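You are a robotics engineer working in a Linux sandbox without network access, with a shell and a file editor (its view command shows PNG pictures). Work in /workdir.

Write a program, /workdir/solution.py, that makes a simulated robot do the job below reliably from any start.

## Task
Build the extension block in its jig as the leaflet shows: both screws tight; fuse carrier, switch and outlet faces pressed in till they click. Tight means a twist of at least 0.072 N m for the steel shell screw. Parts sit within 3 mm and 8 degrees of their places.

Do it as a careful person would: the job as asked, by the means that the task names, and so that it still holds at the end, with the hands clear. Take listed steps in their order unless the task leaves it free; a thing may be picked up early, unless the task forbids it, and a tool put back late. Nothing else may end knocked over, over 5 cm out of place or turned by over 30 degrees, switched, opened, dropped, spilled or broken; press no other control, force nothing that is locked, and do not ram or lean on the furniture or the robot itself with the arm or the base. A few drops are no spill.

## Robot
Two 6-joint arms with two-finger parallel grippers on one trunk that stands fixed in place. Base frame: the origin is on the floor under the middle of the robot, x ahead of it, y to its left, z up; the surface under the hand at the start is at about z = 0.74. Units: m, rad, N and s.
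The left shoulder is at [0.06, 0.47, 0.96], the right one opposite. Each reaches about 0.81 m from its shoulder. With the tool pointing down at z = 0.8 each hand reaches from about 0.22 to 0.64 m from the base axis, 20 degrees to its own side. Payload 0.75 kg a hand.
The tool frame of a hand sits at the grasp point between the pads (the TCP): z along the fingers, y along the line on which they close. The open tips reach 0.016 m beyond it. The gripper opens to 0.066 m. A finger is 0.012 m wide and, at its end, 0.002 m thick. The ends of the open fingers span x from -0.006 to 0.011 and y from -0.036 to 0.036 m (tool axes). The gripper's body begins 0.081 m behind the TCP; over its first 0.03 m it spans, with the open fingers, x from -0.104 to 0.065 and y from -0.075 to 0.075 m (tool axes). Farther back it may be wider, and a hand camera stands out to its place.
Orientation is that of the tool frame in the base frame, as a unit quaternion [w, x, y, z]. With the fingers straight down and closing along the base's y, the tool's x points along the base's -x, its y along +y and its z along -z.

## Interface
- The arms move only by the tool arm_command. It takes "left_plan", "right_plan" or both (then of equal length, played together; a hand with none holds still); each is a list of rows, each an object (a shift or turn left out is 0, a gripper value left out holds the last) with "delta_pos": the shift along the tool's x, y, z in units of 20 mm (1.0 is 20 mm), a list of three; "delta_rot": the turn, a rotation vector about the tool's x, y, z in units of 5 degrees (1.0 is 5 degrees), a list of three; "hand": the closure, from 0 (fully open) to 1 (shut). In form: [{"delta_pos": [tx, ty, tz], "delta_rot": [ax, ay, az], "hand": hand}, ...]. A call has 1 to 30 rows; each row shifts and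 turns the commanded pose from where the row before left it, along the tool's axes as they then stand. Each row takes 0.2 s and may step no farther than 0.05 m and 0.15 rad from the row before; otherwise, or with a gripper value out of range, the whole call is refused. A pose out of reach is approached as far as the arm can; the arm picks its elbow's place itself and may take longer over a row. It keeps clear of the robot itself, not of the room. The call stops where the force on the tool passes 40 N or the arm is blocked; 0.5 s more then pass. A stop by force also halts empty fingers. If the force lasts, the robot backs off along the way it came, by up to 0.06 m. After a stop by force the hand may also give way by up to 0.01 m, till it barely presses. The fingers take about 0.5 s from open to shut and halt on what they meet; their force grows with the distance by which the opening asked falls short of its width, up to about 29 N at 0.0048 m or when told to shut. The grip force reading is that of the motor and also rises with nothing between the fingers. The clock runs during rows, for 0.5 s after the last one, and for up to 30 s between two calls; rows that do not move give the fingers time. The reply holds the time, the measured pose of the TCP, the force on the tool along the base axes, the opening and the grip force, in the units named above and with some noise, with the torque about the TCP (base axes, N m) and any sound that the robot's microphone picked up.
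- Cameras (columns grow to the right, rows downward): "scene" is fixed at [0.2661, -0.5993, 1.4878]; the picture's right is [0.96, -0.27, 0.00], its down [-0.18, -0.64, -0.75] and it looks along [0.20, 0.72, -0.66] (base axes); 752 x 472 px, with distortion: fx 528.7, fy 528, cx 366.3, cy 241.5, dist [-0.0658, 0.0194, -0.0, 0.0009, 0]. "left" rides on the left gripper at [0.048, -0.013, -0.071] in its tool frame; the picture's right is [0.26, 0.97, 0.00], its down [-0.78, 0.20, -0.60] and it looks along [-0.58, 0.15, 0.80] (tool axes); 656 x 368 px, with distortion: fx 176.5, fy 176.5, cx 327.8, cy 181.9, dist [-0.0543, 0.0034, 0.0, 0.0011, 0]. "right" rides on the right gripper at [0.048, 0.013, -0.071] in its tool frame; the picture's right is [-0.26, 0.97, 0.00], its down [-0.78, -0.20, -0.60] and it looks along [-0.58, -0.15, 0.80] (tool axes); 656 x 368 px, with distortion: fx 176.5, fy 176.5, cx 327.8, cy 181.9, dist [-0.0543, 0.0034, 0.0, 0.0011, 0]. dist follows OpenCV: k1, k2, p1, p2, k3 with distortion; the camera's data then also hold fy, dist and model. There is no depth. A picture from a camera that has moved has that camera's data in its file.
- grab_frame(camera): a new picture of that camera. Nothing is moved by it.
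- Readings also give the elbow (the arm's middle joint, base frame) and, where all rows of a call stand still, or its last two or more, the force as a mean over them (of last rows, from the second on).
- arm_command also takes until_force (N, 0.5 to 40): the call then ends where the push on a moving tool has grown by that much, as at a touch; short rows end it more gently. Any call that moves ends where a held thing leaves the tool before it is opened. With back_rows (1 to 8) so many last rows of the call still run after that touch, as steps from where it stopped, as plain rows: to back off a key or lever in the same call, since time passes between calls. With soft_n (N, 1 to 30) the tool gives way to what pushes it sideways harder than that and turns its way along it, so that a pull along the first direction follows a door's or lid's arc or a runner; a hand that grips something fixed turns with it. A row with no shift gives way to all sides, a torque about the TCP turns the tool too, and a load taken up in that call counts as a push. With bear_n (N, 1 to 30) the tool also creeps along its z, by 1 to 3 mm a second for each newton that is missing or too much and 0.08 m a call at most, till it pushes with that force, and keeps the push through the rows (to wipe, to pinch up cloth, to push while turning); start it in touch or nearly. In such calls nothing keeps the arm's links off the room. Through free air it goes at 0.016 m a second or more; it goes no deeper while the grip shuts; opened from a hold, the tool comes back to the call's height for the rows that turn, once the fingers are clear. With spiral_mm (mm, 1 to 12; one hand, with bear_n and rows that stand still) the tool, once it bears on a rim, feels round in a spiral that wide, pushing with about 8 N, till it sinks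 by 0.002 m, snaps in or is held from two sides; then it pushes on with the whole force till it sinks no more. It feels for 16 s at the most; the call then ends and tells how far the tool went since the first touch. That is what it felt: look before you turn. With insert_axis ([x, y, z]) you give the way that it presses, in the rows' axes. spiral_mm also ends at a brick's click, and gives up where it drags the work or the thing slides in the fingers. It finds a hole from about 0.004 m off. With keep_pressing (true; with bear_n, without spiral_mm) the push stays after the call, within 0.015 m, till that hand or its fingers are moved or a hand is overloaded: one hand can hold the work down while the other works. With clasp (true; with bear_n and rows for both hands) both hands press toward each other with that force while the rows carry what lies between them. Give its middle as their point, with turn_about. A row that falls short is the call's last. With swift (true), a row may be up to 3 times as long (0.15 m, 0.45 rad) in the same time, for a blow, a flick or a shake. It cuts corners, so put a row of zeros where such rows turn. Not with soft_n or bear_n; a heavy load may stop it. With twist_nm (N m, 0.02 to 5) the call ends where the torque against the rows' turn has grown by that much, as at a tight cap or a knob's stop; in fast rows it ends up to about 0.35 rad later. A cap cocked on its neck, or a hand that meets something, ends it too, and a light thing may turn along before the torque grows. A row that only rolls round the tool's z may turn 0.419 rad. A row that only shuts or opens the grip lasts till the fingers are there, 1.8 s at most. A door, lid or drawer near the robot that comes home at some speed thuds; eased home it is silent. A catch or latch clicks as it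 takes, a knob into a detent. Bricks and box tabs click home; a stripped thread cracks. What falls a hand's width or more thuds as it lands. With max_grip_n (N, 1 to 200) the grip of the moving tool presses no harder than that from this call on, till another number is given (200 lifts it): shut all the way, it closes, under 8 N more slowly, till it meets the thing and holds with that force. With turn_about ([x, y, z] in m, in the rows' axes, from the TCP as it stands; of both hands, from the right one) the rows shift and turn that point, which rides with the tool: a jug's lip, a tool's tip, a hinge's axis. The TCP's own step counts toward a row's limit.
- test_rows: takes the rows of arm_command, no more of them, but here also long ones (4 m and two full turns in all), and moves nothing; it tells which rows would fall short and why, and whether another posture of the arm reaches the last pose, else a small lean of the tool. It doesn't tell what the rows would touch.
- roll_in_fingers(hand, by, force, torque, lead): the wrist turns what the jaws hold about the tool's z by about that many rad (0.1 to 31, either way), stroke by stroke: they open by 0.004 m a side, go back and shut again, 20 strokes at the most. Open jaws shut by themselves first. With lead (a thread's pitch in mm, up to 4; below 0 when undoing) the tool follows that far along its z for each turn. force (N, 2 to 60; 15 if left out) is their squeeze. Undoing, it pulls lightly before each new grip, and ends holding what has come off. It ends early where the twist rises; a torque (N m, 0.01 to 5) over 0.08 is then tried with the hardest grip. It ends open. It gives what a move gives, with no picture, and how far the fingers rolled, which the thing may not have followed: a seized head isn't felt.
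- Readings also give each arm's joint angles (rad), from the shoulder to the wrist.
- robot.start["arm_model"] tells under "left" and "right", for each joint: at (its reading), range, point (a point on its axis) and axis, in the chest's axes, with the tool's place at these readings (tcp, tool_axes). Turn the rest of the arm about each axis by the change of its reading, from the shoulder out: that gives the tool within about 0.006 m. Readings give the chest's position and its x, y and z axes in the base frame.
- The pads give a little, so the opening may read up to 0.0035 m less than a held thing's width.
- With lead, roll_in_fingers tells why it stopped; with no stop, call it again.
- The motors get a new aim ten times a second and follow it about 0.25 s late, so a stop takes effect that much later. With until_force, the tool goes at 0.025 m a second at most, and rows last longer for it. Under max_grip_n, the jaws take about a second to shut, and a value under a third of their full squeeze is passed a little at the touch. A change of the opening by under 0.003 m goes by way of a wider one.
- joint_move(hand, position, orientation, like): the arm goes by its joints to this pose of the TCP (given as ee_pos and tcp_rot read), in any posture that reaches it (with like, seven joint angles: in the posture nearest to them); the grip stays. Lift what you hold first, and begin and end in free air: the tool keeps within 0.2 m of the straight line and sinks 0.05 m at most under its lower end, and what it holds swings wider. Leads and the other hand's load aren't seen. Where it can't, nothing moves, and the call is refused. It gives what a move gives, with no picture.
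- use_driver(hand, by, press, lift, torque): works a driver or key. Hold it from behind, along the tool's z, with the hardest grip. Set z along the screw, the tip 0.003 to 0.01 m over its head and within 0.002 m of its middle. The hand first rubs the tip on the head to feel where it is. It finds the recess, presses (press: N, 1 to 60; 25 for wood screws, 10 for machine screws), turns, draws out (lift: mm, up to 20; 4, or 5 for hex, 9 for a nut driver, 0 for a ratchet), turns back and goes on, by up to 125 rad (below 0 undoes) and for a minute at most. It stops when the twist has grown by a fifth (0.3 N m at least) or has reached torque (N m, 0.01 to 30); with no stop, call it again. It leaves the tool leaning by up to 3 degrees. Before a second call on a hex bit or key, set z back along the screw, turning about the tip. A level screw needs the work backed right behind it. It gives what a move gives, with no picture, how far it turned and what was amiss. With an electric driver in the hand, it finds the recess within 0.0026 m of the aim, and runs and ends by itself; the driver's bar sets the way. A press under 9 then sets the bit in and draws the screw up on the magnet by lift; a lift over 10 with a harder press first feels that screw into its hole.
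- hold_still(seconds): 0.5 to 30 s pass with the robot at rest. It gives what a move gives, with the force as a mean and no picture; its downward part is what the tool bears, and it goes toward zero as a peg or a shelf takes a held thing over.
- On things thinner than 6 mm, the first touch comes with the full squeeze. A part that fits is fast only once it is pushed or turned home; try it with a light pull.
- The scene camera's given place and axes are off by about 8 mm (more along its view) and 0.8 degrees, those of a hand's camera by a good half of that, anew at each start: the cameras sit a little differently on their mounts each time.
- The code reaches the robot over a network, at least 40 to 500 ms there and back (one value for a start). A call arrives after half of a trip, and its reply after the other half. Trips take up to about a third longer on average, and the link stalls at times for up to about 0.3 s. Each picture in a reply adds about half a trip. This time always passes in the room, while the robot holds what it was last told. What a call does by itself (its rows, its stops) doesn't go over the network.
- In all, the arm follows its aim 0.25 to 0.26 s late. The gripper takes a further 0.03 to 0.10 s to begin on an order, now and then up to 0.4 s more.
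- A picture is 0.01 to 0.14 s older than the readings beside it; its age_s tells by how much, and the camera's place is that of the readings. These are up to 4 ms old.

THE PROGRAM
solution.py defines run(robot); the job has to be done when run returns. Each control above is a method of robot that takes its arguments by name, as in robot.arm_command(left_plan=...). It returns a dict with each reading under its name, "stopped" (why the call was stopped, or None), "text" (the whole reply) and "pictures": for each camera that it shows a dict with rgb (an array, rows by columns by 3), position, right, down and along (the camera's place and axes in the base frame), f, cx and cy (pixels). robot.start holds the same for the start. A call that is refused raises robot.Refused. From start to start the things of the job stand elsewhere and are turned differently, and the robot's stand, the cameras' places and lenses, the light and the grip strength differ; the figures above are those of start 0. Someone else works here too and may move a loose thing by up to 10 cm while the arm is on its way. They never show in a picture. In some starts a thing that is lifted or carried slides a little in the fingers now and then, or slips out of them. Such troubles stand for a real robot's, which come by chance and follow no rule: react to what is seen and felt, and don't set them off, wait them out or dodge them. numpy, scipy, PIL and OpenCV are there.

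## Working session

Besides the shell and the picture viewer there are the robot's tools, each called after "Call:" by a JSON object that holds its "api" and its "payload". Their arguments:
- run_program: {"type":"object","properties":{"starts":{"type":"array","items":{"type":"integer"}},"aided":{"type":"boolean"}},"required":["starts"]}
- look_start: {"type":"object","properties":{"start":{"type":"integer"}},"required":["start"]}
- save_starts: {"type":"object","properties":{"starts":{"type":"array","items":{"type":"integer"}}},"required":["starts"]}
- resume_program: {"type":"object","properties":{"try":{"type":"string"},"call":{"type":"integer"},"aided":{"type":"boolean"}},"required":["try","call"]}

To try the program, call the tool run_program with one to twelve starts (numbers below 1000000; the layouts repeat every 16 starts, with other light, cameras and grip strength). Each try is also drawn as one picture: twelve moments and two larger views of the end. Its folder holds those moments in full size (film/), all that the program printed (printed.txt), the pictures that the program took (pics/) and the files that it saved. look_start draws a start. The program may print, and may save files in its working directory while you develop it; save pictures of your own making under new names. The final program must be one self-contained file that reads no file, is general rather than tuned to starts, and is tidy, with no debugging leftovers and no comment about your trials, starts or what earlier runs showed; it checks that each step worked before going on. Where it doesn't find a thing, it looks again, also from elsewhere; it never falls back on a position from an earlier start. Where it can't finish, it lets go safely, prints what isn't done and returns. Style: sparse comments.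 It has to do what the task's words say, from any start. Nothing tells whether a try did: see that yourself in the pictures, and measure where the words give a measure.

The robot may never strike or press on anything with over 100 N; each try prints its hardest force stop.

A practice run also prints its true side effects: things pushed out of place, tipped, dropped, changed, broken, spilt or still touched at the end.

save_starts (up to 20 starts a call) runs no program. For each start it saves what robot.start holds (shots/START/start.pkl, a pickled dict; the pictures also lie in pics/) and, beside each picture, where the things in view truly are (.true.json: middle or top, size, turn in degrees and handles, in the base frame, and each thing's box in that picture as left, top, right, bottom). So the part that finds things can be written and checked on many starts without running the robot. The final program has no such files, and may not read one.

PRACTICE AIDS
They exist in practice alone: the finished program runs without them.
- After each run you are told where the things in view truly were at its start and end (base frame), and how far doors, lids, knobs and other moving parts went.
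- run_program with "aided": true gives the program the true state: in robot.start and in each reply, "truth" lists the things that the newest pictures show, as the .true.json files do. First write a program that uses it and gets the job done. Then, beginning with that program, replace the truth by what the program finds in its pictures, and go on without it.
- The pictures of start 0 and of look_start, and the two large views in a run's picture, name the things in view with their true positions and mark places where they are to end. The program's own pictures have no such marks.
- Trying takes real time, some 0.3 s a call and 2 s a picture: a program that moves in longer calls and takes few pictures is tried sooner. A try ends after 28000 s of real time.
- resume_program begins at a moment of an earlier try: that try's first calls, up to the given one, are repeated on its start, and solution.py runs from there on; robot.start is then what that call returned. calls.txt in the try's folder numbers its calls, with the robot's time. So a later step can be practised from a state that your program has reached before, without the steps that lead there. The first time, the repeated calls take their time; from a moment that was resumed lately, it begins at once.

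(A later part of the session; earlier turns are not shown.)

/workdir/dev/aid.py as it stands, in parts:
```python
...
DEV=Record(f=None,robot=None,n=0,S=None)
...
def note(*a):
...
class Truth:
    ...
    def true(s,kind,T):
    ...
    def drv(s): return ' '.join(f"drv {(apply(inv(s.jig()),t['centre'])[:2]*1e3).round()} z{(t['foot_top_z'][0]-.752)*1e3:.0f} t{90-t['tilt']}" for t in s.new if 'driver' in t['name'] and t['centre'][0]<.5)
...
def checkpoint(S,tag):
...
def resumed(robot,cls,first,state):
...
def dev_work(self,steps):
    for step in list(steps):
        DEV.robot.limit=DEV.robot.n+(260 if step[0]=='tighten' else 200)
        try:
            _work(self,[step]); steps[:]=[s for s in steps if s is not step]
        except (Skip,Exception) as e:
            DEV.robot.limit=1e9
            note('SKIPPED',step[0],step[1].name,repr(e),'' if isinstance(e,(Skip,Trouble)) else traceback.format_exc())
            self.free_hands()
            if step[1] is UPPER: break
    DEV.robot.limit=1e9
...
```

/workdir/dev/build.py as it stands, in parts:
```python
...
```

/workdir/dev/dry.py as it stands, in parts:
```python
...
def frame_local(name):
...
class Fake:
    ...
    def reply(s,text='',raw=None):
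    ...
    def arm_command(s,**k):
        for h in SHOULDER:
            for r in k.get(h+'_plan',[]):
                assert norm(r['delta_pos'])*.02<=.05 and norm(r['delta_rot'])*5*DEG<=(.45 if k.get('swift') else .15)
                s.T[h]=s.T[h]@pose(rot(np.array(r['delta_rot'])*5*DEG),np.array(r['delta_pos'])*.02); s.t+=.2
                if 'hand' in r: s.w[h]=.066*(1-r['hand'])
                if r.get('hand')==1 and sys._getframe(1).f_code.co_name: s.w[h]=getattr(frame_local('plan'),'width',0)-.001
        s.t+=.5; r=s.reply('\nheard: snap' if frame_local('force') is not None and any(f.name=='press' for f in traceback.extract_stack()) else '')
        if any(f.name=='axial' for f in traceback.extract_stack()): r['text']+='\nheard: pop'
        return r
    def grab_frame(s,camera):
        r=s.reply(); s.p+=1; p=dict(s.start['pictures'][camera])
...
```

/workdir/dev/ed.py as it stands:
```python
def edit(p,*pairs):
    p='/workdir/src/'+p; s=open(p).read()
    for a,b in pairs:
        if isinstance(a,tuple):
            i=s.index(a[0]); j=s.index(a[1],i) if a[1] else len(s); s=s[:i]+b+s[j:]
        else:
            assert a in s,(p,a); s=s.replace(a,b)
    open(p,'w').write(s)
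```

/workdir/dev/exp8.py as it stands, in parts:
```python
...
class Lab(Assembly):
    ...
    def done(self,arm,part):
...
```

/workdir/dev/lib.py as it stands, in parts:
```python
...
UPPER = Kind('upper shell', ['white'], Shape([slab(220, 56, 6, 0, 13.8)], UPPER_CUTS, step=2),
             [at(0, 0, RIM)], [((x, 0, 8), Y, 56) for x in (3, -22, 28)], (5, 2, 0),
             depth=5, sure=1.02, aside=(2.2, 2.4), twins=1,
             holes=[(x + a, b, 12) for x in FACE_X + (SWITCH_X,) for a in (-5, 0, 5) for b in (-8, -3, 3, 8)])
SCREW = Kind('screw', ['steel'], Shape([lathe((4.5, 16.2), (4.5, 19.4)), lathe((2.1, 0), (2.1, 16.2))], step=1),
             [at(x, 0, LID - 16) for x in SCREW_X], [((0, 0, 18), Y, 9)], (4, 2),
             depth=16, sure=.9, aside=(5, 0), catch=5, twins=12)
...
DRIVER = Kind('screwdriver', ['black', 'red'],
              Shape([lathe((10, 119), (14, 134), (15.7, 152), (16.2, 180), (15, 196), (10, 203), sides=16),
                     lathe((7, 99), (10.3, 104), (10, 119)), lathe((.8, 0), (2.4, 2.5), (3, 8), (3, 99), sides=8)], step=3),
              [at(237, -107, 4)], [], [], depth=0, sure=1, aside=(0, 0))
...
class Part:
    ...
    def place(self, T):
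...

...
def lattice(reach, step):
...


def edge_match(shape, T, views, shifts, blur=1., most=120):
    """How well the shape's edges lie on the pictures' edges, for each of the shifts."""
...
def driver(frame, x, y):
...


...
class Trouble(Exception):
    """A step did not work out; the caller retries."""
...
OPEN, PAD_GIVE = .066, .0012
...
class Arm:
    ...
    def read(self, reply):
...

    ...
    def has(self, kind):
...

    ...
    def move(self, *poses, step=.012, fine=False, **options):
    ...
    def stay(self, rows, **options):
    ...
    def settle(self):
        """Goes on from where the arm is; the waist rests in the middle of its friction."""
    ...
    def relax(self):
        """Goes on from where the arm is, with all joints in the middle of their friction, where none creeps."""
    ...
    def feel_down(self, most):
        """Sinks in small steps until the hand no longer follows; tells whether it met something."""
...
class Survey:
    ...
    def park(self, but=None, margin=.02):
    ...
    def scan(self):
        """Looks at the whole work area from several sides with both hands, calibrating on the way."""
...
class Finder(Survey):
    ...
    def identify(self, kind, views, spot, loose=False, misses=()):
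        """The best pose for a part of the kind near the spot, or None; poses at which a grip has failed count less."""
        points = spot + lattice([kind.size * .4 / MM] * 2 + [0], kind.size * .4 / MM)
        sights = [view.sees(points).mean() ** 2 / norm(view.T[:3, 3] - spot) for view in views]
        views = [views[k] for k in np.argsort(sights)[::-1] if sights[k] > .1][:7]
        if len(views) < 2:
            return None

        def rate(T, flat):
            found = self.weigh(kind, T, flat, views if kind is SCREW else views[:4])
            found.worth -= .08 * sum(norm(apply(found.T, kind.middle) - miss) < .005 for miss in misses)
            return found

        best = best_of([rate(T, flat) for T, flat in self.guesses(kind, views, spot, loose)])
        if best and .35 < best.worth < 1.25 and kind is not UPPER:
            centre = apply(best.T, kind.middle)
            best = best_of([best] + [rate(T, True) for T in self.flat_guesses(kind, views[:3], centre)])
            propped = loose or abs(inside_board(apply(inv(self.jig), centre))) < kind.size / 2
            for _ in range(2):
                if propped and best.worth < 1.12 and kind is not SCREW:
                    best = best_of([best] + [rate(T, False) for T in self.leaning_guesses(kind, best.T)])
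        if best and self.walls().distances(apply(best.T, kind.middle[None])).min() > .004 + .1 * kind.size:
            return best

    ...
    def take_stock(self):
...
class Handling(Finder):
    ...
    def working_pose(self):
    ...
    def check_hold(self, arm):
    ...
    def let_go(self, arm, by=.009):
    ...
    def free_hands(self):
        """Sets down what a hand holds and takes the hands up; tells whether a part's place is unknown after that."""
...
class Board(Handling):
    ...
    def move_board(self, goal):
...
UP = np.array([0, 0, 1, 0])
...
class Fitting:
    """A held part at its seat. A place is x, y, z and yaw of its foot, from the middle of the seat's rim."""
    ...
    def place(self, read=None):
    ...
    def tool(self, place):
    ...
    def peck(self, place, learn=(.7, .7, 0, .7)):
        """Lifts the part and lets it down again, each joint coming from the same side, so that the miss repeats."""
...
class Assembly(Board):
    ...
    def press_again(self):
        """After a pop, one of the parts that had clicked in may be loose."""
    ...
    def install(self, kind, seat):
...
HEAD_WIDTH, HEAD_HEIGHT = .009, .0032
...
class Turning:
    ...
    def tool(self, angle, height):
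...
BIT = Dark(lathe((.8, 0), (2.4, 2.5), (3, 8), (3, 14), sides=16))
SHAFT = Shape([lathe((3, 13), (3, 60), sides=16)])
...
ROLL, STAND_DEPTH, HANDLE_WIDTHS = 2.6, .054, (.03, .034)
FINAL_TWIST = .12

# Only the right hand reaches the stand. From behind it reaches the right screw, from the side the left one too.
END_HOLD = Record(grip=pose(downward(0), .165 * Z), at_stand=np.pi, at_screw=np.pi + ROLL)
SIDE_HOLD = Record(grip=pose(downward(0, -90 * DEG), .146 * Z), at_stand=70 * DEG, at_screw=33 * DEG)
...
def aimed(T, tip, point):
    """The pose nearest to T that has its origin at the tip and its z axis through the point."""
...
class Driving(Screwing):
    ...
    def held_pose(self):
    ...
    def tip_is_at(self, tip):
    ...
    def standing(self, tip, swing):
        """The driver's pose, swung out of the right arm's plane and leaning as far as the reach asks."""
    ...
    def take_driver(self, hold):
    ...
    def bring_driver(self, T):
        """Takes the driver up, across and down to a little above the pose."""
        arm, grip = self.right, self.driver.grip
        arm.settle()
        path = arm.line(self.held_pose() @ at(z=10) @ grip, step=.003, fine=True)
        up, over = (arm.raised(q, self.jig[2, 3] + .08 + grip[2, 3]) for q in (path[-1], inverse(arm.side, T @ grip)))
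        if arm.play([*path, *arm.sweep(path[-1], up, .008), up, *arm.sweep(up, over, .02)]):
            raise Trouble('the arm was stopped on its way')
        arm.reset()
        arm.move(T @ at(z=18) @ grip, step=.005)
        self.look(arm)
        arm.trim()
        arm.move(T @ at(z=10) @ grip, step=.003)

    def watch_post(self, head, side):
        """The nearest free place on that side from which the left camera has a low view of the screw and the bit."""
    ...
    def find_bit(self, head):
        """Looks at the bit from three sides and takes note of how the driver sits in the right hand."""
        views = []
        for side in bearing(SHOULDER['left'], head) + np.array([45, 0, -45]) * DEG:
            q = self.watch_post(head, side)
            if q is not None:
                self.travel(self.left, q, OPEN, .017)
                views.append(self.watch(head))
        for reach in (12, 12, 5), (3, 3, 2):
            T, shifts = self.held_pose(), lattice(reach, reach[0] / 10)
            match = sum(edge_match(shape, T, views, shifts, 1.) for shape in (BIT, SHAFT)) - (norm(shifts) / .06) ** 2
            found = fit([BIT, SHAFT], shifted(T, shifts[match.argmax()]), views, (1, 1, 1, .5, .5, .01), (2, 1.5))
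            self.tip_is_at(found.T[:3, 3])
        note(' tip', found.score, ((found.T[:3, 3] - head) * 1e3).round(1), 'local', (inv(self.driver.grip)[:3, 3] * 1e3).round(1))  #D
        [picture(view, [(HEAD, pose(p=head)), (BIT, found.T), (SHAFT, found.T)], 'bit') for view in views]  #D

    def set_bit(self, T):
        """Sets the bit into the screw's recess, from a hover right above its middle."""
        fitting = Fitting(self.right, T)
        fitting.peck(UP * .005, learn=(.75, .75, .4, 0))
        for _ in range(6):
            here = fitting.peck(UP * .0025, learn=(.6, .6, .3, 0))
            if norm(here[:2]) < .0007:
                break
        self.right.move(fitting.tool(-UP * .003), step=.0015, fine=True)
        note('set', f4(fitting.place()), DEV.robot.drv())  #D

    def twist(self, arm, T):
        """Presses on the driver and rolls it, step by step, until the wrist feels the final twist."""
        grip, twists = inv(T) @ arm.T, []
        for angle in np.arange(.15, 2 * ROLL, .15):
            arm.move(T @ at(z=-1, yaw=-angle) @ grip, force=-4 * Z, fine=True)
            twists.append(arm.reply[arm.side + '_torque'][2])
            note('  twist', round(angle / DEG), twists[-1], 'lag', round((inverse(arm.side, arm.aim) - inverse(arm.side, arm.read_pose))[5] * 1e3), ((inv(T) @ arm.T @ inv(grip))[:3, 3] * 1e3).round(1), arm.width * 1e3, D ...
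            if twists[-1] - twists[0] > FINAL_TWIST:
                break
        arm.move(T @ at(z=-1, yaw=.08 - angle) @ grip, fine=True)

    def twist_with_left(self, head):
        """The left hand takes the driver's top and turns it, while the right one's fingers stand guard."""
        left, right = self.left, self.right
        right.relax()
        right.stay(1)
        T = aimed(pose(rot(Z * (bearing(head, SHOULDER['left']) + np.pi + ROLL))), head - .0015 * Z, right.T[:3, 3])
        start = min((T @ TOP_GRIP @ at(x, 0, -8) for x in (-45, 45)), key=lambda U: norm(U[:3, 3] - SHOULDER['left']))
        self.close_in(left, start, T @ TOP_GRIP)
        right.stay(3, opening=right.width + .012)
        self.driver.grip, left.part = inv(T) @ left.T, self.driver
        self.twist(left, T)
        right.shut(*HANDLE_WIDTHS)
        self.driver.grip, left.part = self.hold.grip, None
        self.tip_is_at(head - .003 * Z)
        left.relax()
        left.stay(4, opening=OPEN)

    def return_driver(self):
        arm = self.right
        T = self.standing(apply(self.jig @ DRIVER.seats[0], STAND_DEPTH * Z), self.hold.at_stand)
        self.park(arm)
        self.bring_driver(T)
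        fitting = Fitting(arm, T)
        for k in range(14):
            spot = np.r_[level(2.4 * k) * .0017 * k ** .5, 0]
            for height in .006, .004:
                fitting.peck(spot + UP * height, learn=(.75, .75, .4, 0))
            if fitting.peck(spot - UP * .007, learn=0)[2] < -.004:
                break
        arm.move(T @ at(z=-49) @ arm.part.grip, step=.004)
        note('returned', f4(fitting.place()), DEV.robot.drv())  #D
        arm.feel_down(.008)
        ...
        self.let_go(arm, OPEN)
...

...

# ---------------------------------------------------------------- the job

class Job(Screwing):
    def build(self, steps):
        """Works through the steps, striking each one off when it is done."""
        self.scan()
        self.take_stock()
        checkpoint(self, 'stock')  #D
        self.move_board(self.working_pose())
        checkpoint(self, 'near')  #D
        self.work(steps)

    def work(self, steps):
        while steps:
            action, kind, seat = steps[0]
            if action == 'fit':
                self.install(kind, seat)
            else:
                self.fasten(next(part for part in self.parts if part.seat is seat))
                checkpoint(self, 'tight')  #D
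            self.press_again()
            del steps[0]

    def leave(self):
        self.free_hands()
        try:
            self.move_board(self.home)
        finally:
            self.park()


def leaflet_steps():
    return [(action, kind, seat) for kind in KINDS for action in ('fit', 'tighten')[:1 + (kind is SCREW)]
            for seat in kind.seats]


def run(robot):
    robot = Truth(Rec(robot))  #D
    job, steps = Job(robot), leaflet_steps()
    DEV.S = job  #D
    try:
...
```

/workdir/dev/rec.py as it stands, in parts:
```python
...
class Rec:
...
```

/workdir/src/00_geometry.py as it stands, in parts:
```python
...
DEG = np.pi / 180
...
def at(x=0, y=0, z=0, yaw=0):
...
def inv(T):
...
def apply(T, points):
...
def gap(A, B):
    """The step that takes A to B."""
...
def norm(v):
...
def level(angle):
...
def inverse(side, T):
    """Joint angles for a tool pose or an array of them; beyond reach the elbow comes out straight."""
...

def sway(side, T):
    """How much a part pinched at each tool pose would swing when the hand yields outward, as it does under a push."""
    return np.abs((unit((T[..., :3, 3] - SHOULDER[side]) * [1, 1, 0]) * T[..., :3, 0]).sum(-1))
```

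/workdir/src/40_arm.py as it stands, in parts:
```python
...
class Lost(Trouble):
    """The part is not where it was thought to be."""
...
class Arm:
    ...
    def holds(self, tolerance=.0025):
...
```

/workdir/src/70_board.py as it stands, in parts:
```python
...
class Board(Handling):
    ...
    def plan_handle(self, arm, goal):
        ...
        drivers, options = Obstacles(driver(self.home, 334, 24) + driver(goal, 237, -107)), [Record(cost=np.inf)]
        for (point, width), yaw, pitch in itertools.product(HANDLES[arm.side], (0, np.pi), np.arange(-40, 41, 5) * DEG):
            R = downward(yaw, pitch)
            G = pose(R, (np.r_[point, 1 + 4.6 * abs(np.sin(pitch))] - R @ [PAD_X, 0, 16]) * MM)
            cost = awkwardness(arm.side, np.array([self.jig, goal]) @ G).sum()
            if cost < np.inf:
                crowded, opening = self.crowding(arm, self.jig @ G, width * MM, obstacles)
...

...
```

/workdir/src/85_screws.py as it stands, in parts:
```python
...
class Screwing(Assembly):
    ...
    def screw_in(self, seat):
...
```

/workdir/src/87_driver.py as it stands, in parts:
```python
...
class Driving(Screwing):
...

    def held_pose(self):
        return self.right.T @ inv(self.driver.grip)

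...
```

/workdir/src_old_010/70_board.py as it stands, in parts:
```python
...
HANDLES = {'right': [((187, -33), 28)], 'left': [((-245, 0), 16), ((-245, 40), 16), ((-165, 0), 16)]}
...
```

```bash
cd /workdir; for d in runs/019* runs/02[01]*; do grep -A1 "CHECKPOINT carried" $d/log.txt | grep peck | sed -E 's/.*-> \[([^]]*)\].*c \[([^]]*)\] t ([-0-9]+).*/\1, \2, \3/' | awk -F, -v d=$d '{dx=$5-$1;dy=$6-$2;dz=$7-$3; if (dx*dx+dy*dy+dz*dz>12 || $8>5) printf "%s (%.0f %.0f %.0f t%d) ", substr(d,6),dx,dy,dz,$8} END{printf "[n%d]\n",NR}'; done; grep -B6 "held thing left" runs/021_start20/log.txt runs/021_start24/log.txt runs/021_start17/log.txt runs/020_start11/log.txt runs/019_start9/log.txt -h | cut -c1-140; grep -n "def edge_match" -A22 src/20_vision.py
```

```text
019_start13 (1 1 -4 t3) 019_start13 (0 -10 -2 t2) [n5]
019_start14 (-2 -1 -2 t1) 019_start14 (-2 -0 -6 t1) [n2]
019_start7 (-0 -2 -3 t2) [n4]
[n8]
[n11]
020_start10 (-3 -2 -2 t2) 020_start10 (-4 -0 0 t2) [n12]
[n5]
[n9]
020_start2 (-2 0 -3 t0) [n3]
[n0]
020_start5 (-2 1 6 t0) [n11]
[n11]
[n10]
[n12]
[n0]
021_start23 (-2 -1 0 t8) [n11]
021_start24 (4 2 5 t2) [n11]
021_start28 (-3 -1 -2 t2) [n11]
021_start29 (1 -0 -4 t0) [n11]
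[n11]
[989 1781s c52]  slide [1.5 0.5 0.8] [1.7 1.3 1.3] [[8.8, 0.5, -2.5], [8.7, 0.9, -2.5]] [[-15.7, 1.1, 3.6], [-12.4, -2.0, 5.0]] [None, None]
[991 1783s c52]  slide [1.3 0.3 0.6] [1.1 1.3 1.3] [[9.0, 0.5, -2.5], [8.9, 1.1, -2.5]] [[-17.7, 3.1, 4.6], [-16.3, -4.7, 2.5]] [None, None]
[993 1786s c52]  slide [1.  0.4 0.6] [0.8 1.5 1.3] [[9.2, 0.5, -2.5], [9.0, 1.3, -2.5]] [[-17.6, 2.7, 4.6], [-16.6, -5.2, 2.5]] [None, None]
[995 1788s c52]  slide [ 0.9 -0.2  0.6] [ 0.9  2.  -0. ] [[9.3, 0.5, -2.5], [9.1, 1.6, -2.5]] [[-17.5, 3.5, 3.9], [-17.2, -6.5, 3.7]] [None,
[997 1790s c52]  slide [-0.3 -1.1  0.6] [0.7 2.9 0.5] [[9.3, 0.3, -2.5], [9.2, 2.0, -2.5]] [[-17.5, 3.2, 3.2], [-18.5, -7.0, 4.4]] [None, No
[999 1793s c52]  slide [ 0.9 -2.4  0.7] [0.8 2.5 0.3] [[9.4, -0.0, -2.5], [9.4, 2.4, -2.5]] [[-20.1, 4.2, 6.3], [-18.4, -6.5, 2.6]] [None, N
[1000 1795s c52]    >> arm_command stopped in row 3 (right hand): the held thing left the tool; the commanded pose is now the measured one s
[1001 1796s c52]  slide [-0.1 -2.5  0.6] [-8.7 11.  -5. ] [[9.4, -0.4, -2.5], [8.1, 4.1, -6.6]] [[3.4, -0.5, 2.2], [-11.1, -6.8, 2.3]] ['sto
--
[88 221s c39]   refit upper shell 1.09 0.76 0.3 [ 1.1  1.3 -0.4 -0.3  7.5 -5.9] err [ 0. -0. -0.] tilt 0/0 yaw 18/18.0
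[90 224s c39]    lower [-0.8  0.4 -2.3]
[91 225s c39]    lower [ 0.1  0.9 -1. ]
[92 227s c39]    lower [-0.  -1.5  0.3]
[93 228s c39]   at [ 0.3 -0.7  0.6  3.4 -2.2 -0.4]
[94 230s c39]   width 55.0 [ 0.1  0.5  0.7  3.5 -4.2  5.3]
[97 245s c39]    >> arm_command stopped in row 28 (left hand): the held thing left the tool; the commanded pose is now the measured one stop
--
[695 1303s c84]   refit screw 0.78 0.4 0.54 [ -0.5   3.    0.2  -8.4  16.7 -15.7] err [ 0. -2.  1.] tilt 80/81 yaw 20/107.0
[697 1306s c84]    lower [0.1 1.2 1.5]
[698 1307s c84]    lower [ 0.  -0.2 -0.5]
[699 1308s c84]    lower [ 0.1 -0.4  1. ]
[699 1308s c84]   at [ 0.1 -0.4  1.   5.1  3.   1.2]
[700 1310s c84]   width 7.4 [ 0.3 -0.1  1.   5.4  0.7  1.5]
[702 1316s c84]    >> arm_command stopped in row 16 (right hand): the held thing left the tool; the commanded pose is now the measured one s
--
[261 567s c109] plan contact strip 0.36
[261 567s c109] pick contact strip left cost 0.36 0.36 tilt 0.34 q [-0.525  0.633  1.614  0.005  0.89   1.046]
[266 581s c109]    look 0.69 551 [-0.1  0.4 -0.2 -1.2 -1.6  0.9]
[266 581s c109]   refit contact strip 1.19 0.51 0.8 [-0.3  0.  -0.1  0.1 -3.1 -0.8] err [ 1. -1.  1.] tilt 1/0 yaw 90/-90.0
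[270 586s c109]   at [ 1.1 -0.2  1.2  0.5 -6.6 -0.1]
[271 588s c109]   width 3.0 [-0.4 -0.9  1.  -0.6  0.4 -2.9]
[272 590s c109]    >> arm_command stopped in row 6 (left hand): the held thing left the tool; the commanded pose is now the measured one sto
--
[279 742s c157]    look 0.78 114 [ 0.1 -0.4 -0.8 -1.5 -1.8 -0.7]
[283 748s c157] handle left 0.16 [-248.4    0.    17. ] 14.3 [ 0.1 -0.6  0.1  8.5 -5.5 -0.5]
[286 758s c158]    look 0.79 122 [-0.7 -0.  -0.6  2.3  0.1  1.3]
[290 764s c159] handle right 0.34 [188.993 -33.     17.636] 27.8 [-0.3  2.   1.4 -1.6  0.7 -2.8]
[292 767s c159]  slide [-3.8 -1.2 -0.2] [-2.7 -0.4 -0.1] [[-4.6, -0.2, 0.0], [-4.4, -0.0, 0.0]] [[19.6, -4.1, -4.2], [19.6, 9.7, -4.5]] [Non
[294 769s c159]  slide [-3.1 -1.4 -0.3] [-3.7 -1.  -1.8] [[-5.0, -0.4, 0.0], [-5.0, -0.2, 0.0]] [[18.3, -3.3, -3.8], [15.6, 5.9, -5.3]] [Non
[296 772s c159]    >> arm_command stopped in row 3 (right hand): the held thing left the tool; the commanded pose is now the measured one st
[296 772s c159]  slide [-1.9 -1.7 -0.4] [ 3.3 -8.5 -4.2] [[-5.3, -0.6, 0.0], [-4.5, -1.4, 0.0]] [[17.4, -2.5, -4.2], [-10.1, -8.9, 2.5]] [No
135:def edge_match(shape, T, views, shifts, blur=1., most=120):
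136-    """How well the shape's edges lie on the pictures' edges, for each of the shifts."""
137-    total, weight = np.zeros(len(shifts)), 1e-9
138-    for view in views:
139-        edges = shape.edges(T, view)
140-        if len(edges.points) < 6:
141-            continue
142-        few = slice(None, None, 1 + len(edges.points) // most)
143-        points = apply(T, edges.points[few])
144-        uv = view.project(points)
145-        along = view.project(points + edges.spans[few] @ T[:3, :3].T) - uv
146-        length = norm(along) * few.step
147-        normal = unit(along[:, ::-1] * [1, -1])
148-        aside = view.project(points + .1 * MM * unit(edges.side[few]) @ T[:3, :3].T) - uv
149-        nx, ny = (normal * np.sign((aside * normal).sum(1))[:, None]).T[..., None].astype(np.float32)
150-        moved = view.project((points + shifts[:, None]).astype(np.float32))
151-        gx, gy = (np.atleast_3d(sample(g, moved, cv2.INTER_LINEAR)) for g in view.gradient(shape.channel, blur))
152-        across, aslant = gx * nx + gy * ny, gx * ny - gy * nx
153-        strength = np.maximum(np.sqrt((across ** 2).mean(2)) - np.sqrt((aslant ** 2).mean(2)), 0)
154-        if shape.polar:
155-            strength *= across.mean(2) * edges.shade[few] >= 0
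156-        total += strength / (strength + .015) @ length
157-        weight += length.sum()
```

```bash
cd /workdir/dev; PYTHONPATH=. python3 - <<'EOF'
from ed import edit
edit('00_geometry.py',("np.inf)\n\n\n\ndef sway","np.inf)\n\n\ndef sway"),(".sum(-1))\n\n",".sum(-1))\n\n\n"))
edit('87_driver.py',
("FINAL_TWIST = .12\n","FINAL_TWIST, MOST_FRICTION = .22, .15  # N m; the wrist's reading needs a wide margin over the 0.072 asked for\n"),
("""        for reach in (12, 12, 5), (3, 3, 2):
            T, shifts = self.held_pose(), lattice(reach, reach[0] / 10)
            match = sum(edge_match(shape, T, views, shifts, 1.) for shape in (BIT, SHAFT)) - (norm(shifts) / .06) ** 2
""","""        if len(views) < 2:
            raise Trouble('the bit cannot be looked at')
        for reach in (21, 21, 6), (3, 3, 2):
            T, shifts = self.held_pose(), lattice(reach, reach[0] / 14)
            match = sum(edge_match(shape, T, views, shifts, 1.) for shape in (BIT, SHAFT)) - (norm(shifts) / .06) ** 2
"""),
(("        for _ in range(6):\n            here = fitting.peck","        note('set'"),'''        for k in range(12):
            if norm(fitting.peck(UP * .0025, learn=(.5, .5, .3, 0))[:2]) < .0007 + .0001 * k or k == 11:
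                self.right.move(fitting.tool(-UP * .003), step=.0015, fine=True)
                if fitting.place()[2] < -.0006 + .0001 * k:
                    break
'''),
(("    def twist(self","    def twist_with_left"),'''    def twist(self, arm, T):
        """Presses on the driver and rolls it, step by step; tells whether the wrist has felt the final twist."""
        grip, twists = inv(T) @ arm.T, []
        for angle in np.arange(.15, 2 * ROLL, .15):
            stopped = arm.move(T @ at(z=-1, yaw=-angle) @ grip, force=-4 * Z, fine=True)
            twists.append(arm.reply[arm.side + '_torque'][2])
            astray = stopped or norm(gap(T, arm.T @ inv(grip))[:3] * [1, 1, 2]) > .01
            tight = twists[-1] - min(np.median(twists), MOST_FRICTION) > FINAL_TWIST
            note('  twist', round(angle / DEG), twists[-1], 'lag', round((inverse(arm.side, arm.aim) - inverse(arm.side, arm.read_pose))[5] * 1e3), ((inv(T) @ arm.T @ inv(grip))[:3, 3] * 1e3).round(1), arm.width * 1e3, DEV.robot.true(SCREW, T)['yaw'], DEV.robot.drv())  #D
            if tight or astray:
                break
        arm.move(T @ at(z=-1, yaw=.08 - angle) @ grip, fine=True)
        return tight and not astray

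'''),
("        self.twist(left, T)\n","        tight = self.twist(left, T)\n        tip = (left.T @ inv(self.driver.grip))[:3, 3]\n"),
("        self.tip_is_at(head - .003 * Z)\n        left.relax()\n        left.stay(4, opening=OPEN)\n","        self.tip_is_at(head - .003 * Z if tight else tip)\n        left.relax()\n        left.stay(4, opening=OPEN)\n        return tight\n"),
("        arm, grip = self.right, self.driver.grip\n        arm.settle()\n","        arm, grip = self.right, self.driver.grip\n        self.check_hold(arm)\n        self.park(arm)\n        arm.settle()\n"),
("        arm.move(T @ at(z=10) @ grip, step=.003)\n","        arm.move(T @ at(z=10) @ grip, step=.003)\n        self.check_hold(arm)\n"),
(("    def return_driver",""),'''    def into_stand(self):
        """Pecks around for the stand's hole and lets the driver down; tells whether it stands on the hole's floor."""
        arm = self.right
        T = self.standing(apply(self.jig @ DRIVER.seats[0], STAND_DEPTH * Z), self.hold.at_stand)
        self.bring_driver(T)
        fitting = Fitting(arm, T)
        for k in range(28):
            spot = np.r_[level(2.4 * k) * .0017 * k ** .5, 0]
            for height in .006, .004:
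                fitting.peck(spot + UP * height, learn=(.75, .75, .4, 0))
            self.check_hold(arm)
            if fitting.peck(spot - UP * .006, learn=0)[2] < -.0035:
                arm.move(T @ at(z=-14) @ self.driver.grip, step=.004)
                if fitting.place()[2] < -.008:
                    arm.move(T @ at(z=-49) @ self.driver.grip, step=.004)
                    return arm.feel_down(.014) and fitting.place()[2] < -.04

    def return_driver(self):
        arm = self.right
        for _ in range(3):
            with contextlib.suppress(Trouble):
                if self.into_stand():
                    break
        else:
            print('The screwdriver is not back in its stand.')
        note('returned', DEV.robot.drv())  #D
        self.let_go(arm, OPEN)
        arm.move(arm.T @ at(z=-70), step=.008)
        note('returned', DEV.robot.drv())  #D

    def drive(self, head):
        """Sets the bit into the head and turns it; tells whether the screw is tight."""
        T = self.standing(head, self.hold.at_screw)
        self.bring_driver(T)
        self.find_bit(head)
        self.set_bit(T)
        self.check_hold(self.right)
        if self.hold is SIDE_HOLD:
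            return self.twist_with_left(head)
        return self.twist(self.right, aimed(self.held_pose(), head - .0015 * Z, self.right.T[:3, 3]))

    def tighten(self, seat):
        """Gives a screw that is finger-tight its last turn; tells whether that worked."""
        tight = False
        for _ in range(5):
            try:
                if not self.right.has(DRIVER):
                    self.take_driver(END_HOLD if seat[0, 3] > 0 else SIDE_HOLD)
                tight = self.drive(apply(self.jig @ seat, (.016 + HEAD_HEIGHT) * Z))
            except Lost:
                note('TROUBLE', traceback.format_exc())  #D
                break
            except Trouble:
                note('TROUBLE', traceback.format_exc())  #D
                continue
            if tight:
                break
        note('DRIVEN', tight)  #D
        if self.right.has(DRIVER):
            self.return_driver()
        return tight
'''))
s=open('/workdir/src/90_job.py').read()
open('/workdir/src/90_job.py','w').write('''

# ---------------------------------------------------------------- the job

class Job(Driving):
    def build(self, steps):
        self.scan()
        self.take_stock()
        checkpoint(self, 'stock')  #D
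        self.move_board(self.working_pose())
        checkpoint(self, 'near')  #D
        self.work(steps)

    def work(self, steps):
        """Works through the steps, striking each one off when it is done."""
        for step in list(steps):
            if step.action == 'fit':
                self.install(step.kind, step.seat)
            else:
                self.screw_in(step.seat)
                checkpoint(self, 'rolled')  #D
            if step.action == 'fit' or self.tighten(step.seat):
                steps[:] = [other for other in steps if other is not step]
            if step.action != 'fit': checkpoint(self, 'tight')  #D
            self.press_again()

    def leave(self):
        self.free_hands()
        try:
            self.move_board(self.home)
        finally:
            self.park()


def leaflet_steps():
    return [Record(action=action, kind=kind, seat=seat)
            for kind in KINDS for action in ('fit', 'tighten')[:1 + (kind is SCREW)] for seat in kind.seats]


def run(robot):
    robot = Truth(Rec(robot))  #D
    job, steps = Job(robot), leaflet_steps()
    DEV.S = job  #D
    try:
        job.build(steps)
    except Exception as trouble:
        note(traceback.format_exc())  #D
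        print(f'Stopped: {trouble!r}.')
    if steps:
        print('Not done:', ', '.join(f'{step.action} {step.kind.name}' for step in steps))
    try:
        job.leave()
    except Exception as trouble:
        note(traceback.format_exc())  #D
        print(f'The board may not be back in its place: {trouble!r}.')
    note('END', len(steps), (gap(job.home, job.jig) * 1e3).round(1))  #D
''')
a=open('aid.py').read()
a=a.replace("(260 if step[0]=='tighten' else 200)","(520 if step.action=='tighten' else 300)").replace("step[0],step[1].name","step.action,step.kind.name").replace("step[1] is UPPER","step.kind is UPPER")
open('aid.py','w').write(a)
d=open('dry.py').read()
d=d.replace("s.w[h]=getattr(frame_local('plan'),'width',0)-.001","s.w[h]=(frame_local('least') or 0)-.001")
d=d.replace("        if any(f.name=='axial' for f in traceback.extract_stack()): r['text']+='\\nheard: pop'\n","        if len(frame_local('twists') or [])>32: r['left_torque']=r['right_torque']=[0,0,.5]\n")
open('dry.py','w').write(d)
EOF
cat > exp35.py <<'EOF'
from lib import *
#AID
def run(robot):
    S=resumed(robot,Job,7,'/workdir/runs/021_start23/state/610.pkl'); robot=DEV.robot
    S.left.clicks=2
    steps=leaflet_steps()[-4:]
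    S.work(steps[:1])
    note('LEFT', S.tighten(SCREW.seats[0]))
    S.work(steps[1:])
    S.leave()
EOF
python3 build.py dev; time sh dryall.sh 1 6; grep -n "Record =" ../src/*; grep -c . /tmp/dry1/log.txt; grep "DRIVEN\|SKIP\|handle\|pick screw" /tmp/dry[16]/log.txt | cut -c1-200
```

```text
6 cpu 28 time 1847 calls 1065 pics 136 L6 shifts 7  costs switch:6.63 
1 cpu 29 time 1679 calls 977 pics 127 L1 shifts 4  costs screw:3.93 
637
/tmp/dry1/log.txt:[106 156s c3] pick screw right cost 0.74 0.0 tilt 0.0 q [0.917 0.676 1.567 0.    0.899 0.585]
/tmp/dry1/log.txt:[153 243s c5] handle left 0.16 [-248.4    0.    17. ] 15.0 [-0. -0.  0.  0.  0.  0.]
/tmp/dry1/log.txt:[163 257s c5] handle right 0.19 [ 147.218 -100.      17.044] 21.0 [-0.  0. -0.  0.  0.  0.]
/tmp/dry1/log.txt:[358 532s c8] pick screw right cost 3.93 1.07 tilt 37.5 q [ 0.394  0.552  1.961  1.112  0.678 -2.094]
/tmp/dry1/log.txt:[386 570s c9] pick screw right cost 0.45 0.03 tilt 7.5 q [ 0.516  0.809  1.305 -0.125  1.099  2.183]
/tmp/dry1/log.txt:[643 1057s c16] DRIVEN False
/tmp/dry1/log.txt:[820 1430s c26] DRIVEN False
/tmp/dry1/log.txt:[918 1584s c28] handle left 0.16 [-248.4    0.    17. ] 15.0 [-0. -0. -0.  0.  0.  0.]
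/tmp/dry1/log.txt:[927 1597s c28] handle right 0.19 [ 147.218 -100.      17.044] 21.0 [-0.  0. -0.  0.  0.  0.]
/tmp/dry6/log.txt:[167 294s c5] pick screw left cost 0.27 0.0 tilt 0.0 q [-0.799  0.58   1.758  0.     0.803  0.51 ]
/tmp/dry6/log.txt:[215 378s c7] handle left 0.16 [-248.4    0.    17. ] 15.0 [ 0.  0. -0.  0.  0.  0.]
/tmp/dry6/log.txt:[225 392s c7] handle right 0.19 [ 147.218 -100.      17.044] 21.0 [ 0.  0. -0.  0.  0.  0.]
/tmp/dry6/log.txt:[443 702s c11] pick screw left cost 0.15 0.0 tilt 0.0 q [-0.72   0.511  1.839  0.     0.792 -2.29 ]
/tmp/dry6/log.txt:[472 745s c11] pick screw right cost 0.38 0.0 tilt 0.0 q [ 0.862  0.612  1.642  0.     0.888 -0.849]
/tmp/dry6/log.txt:[732 1244s c18] DRIVEN False
/tmp/dry6/log.txt:[909 1609s c25] DRIVEN False
/tmp/dry6/log.txt:[1006 1752s c27] handle left 0.16 [-248.4    0.    17. ] 15.0 [0. 0. 0. 0. 0. 0.]
/tmp/dry6/log.txt:[1015 1765s c27] handle right 0.19 [ 147.218 -100.      17.044] 21.0 [-0.  0. -0.  0.  0.  0.]
real	0m29.047s
user	0m56.022s
sys	0m0.500s
```

```bash
cd /workdir/dev; PYTHONPATH=. python3 - <<'EOF'
from ed import edit
edit('87_driver.py',
("        self.check_hold(arm)\n","        self.check_driver()\n"),
("        self.check_hold(self.right)\n","        self.check_driver()\n"),
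("    def held_pose(self):",'''    def check_driver(self):
        if not self.right.holds(.012):
            raise Lost('the screwdriver has slipped out of the fingers')

    def held_pose(self):'''))
edit('70_board.py',
("        for (point, width), yaw, pitch in itertools.product(HANDLES[arm.side], (0, np.pi), np.arange(-40, 41, 5) * DEG):\n",
 "        pitches = np.arange(-40, 41, 5) * DEG\n        for (rank, (point, width)), yaw, pitch in itertools.product(enumerate(HANDLES[arm.side]), (0, np.pi), pitches):\n"),
("np.array([self.jig, goal]) @ G).sum()\n","np.array([self.jig, goal]) @ G).sum() + .3 * rank\n"))
EOF
grep -n "check_driver" ../src/87_driver.py; python3 build.py exp35
```

```text
37:    def check_driver(self):
81:        self.check_driver()
93:        self.check_driver()
190:            self.check_driver()
216:        self.check_driver()
```

Call:
{"api": "resume_program", "payload": {"try": "021_start23", "call": 610, "aided": true}}

```text
start 23: the program ran to its end; ended at 2638 s after 607 calls; force stops 0; side effects: none; picture: runs/028_start23/film.png
truly, at the start (base frame, m): grey cord sleeve middle [0.616, -0.078, 0.762], turned -133.0 degrees; upper block shell middle [0.396, -0.011, 0.759], turned -124.0 degrees; brass contact strip middle [0.59, 0.2, 0.761], turned -90.0 degrees; brass contact strip middle [0.55, 0.2, 0.761], turned -90.0 degrees; blue fuse carrier middle [0.484, -0.251, 0.767], turned -168.0 degrees; black mains switch middle [0.413, -0.149, 0.768], turned -116.0 degrees; steel shell screw middle [0.354, -0.221, 0.75], turned 153.0 degrees; steel shell screw middle [0.474, -0.167, 0.762], turned -99.0 degrees; pink outlet face middle [0.469, 0.232, 0.758], turned 57.0 degrees; pink outlet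 face middle [0.636, 0.272, 0.752], turned -74.0 degrees; pink outlet face middle [0.618, 0.089, 0.758], turned -119.0 degrees; cross screwdriver middle [0.444, -0.242, 0.858], turned 92.0 degrees; extension block work board middle [0.505, -0.005, 0.775], turned -90.0 degrees; cross screwdriver middle [0.574, -0.339, 0.858], turned 92.0 degrees; lower block shell middle [0.55, -0.005, 0.765], turned -90.0 degrees; white socket module middle [0.45, -0.37, 0.765], turned -90.0 degrees
truly, at the end (base frame, m): upper block shell middle [0.55, -0.005, 0.775], turned -90.0 degrees; blue fuse carrier middle [0.55, -0.033, 0.77], turned 90.0 degrees; black mains switch middle [0.55, -0.061, 0.771], turned -90.0 degrees; steel shell screw middle [0.55, -0.084, 0.776], turned -29.0 degrees; steel shell screw middle [0.55, 0.095, 0.776], turned 138.0 degrees; pink outlet face middle [0.551, 0.033, 0.782], turned 90.0 degrees; pink outlet face middle [0.551, 0.067, 0.782], turned -90.0 degrees; pink outlet face middle [0.55, -0.001, 0.782], turned -90.0 degrees; black panda ear middle [0.424, 0.495, 0.763], turned -90.0 degrees; black panda ear middle [0.424, 0.435, 0.763], turned -90.0 degrees; brass frame screw middle [0.42, -0.567, 0.764], turned -90.0 degrees; grey dimmer module middle [0.45, -0.48, 0.77], turned -90.0 degrees; cream switch module middle [0.45, -0.425, 0.768], turned -90.0 degrees; brass frame screw middle [0.42, -0.603, 0.764], turned -90.0 degrees; white socket module middle [0.45, -0.37, 0.765], turned -90.0 degrees; panda eye middle [0.478, 0.465, 0.761], turned -90.0 degrees
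```

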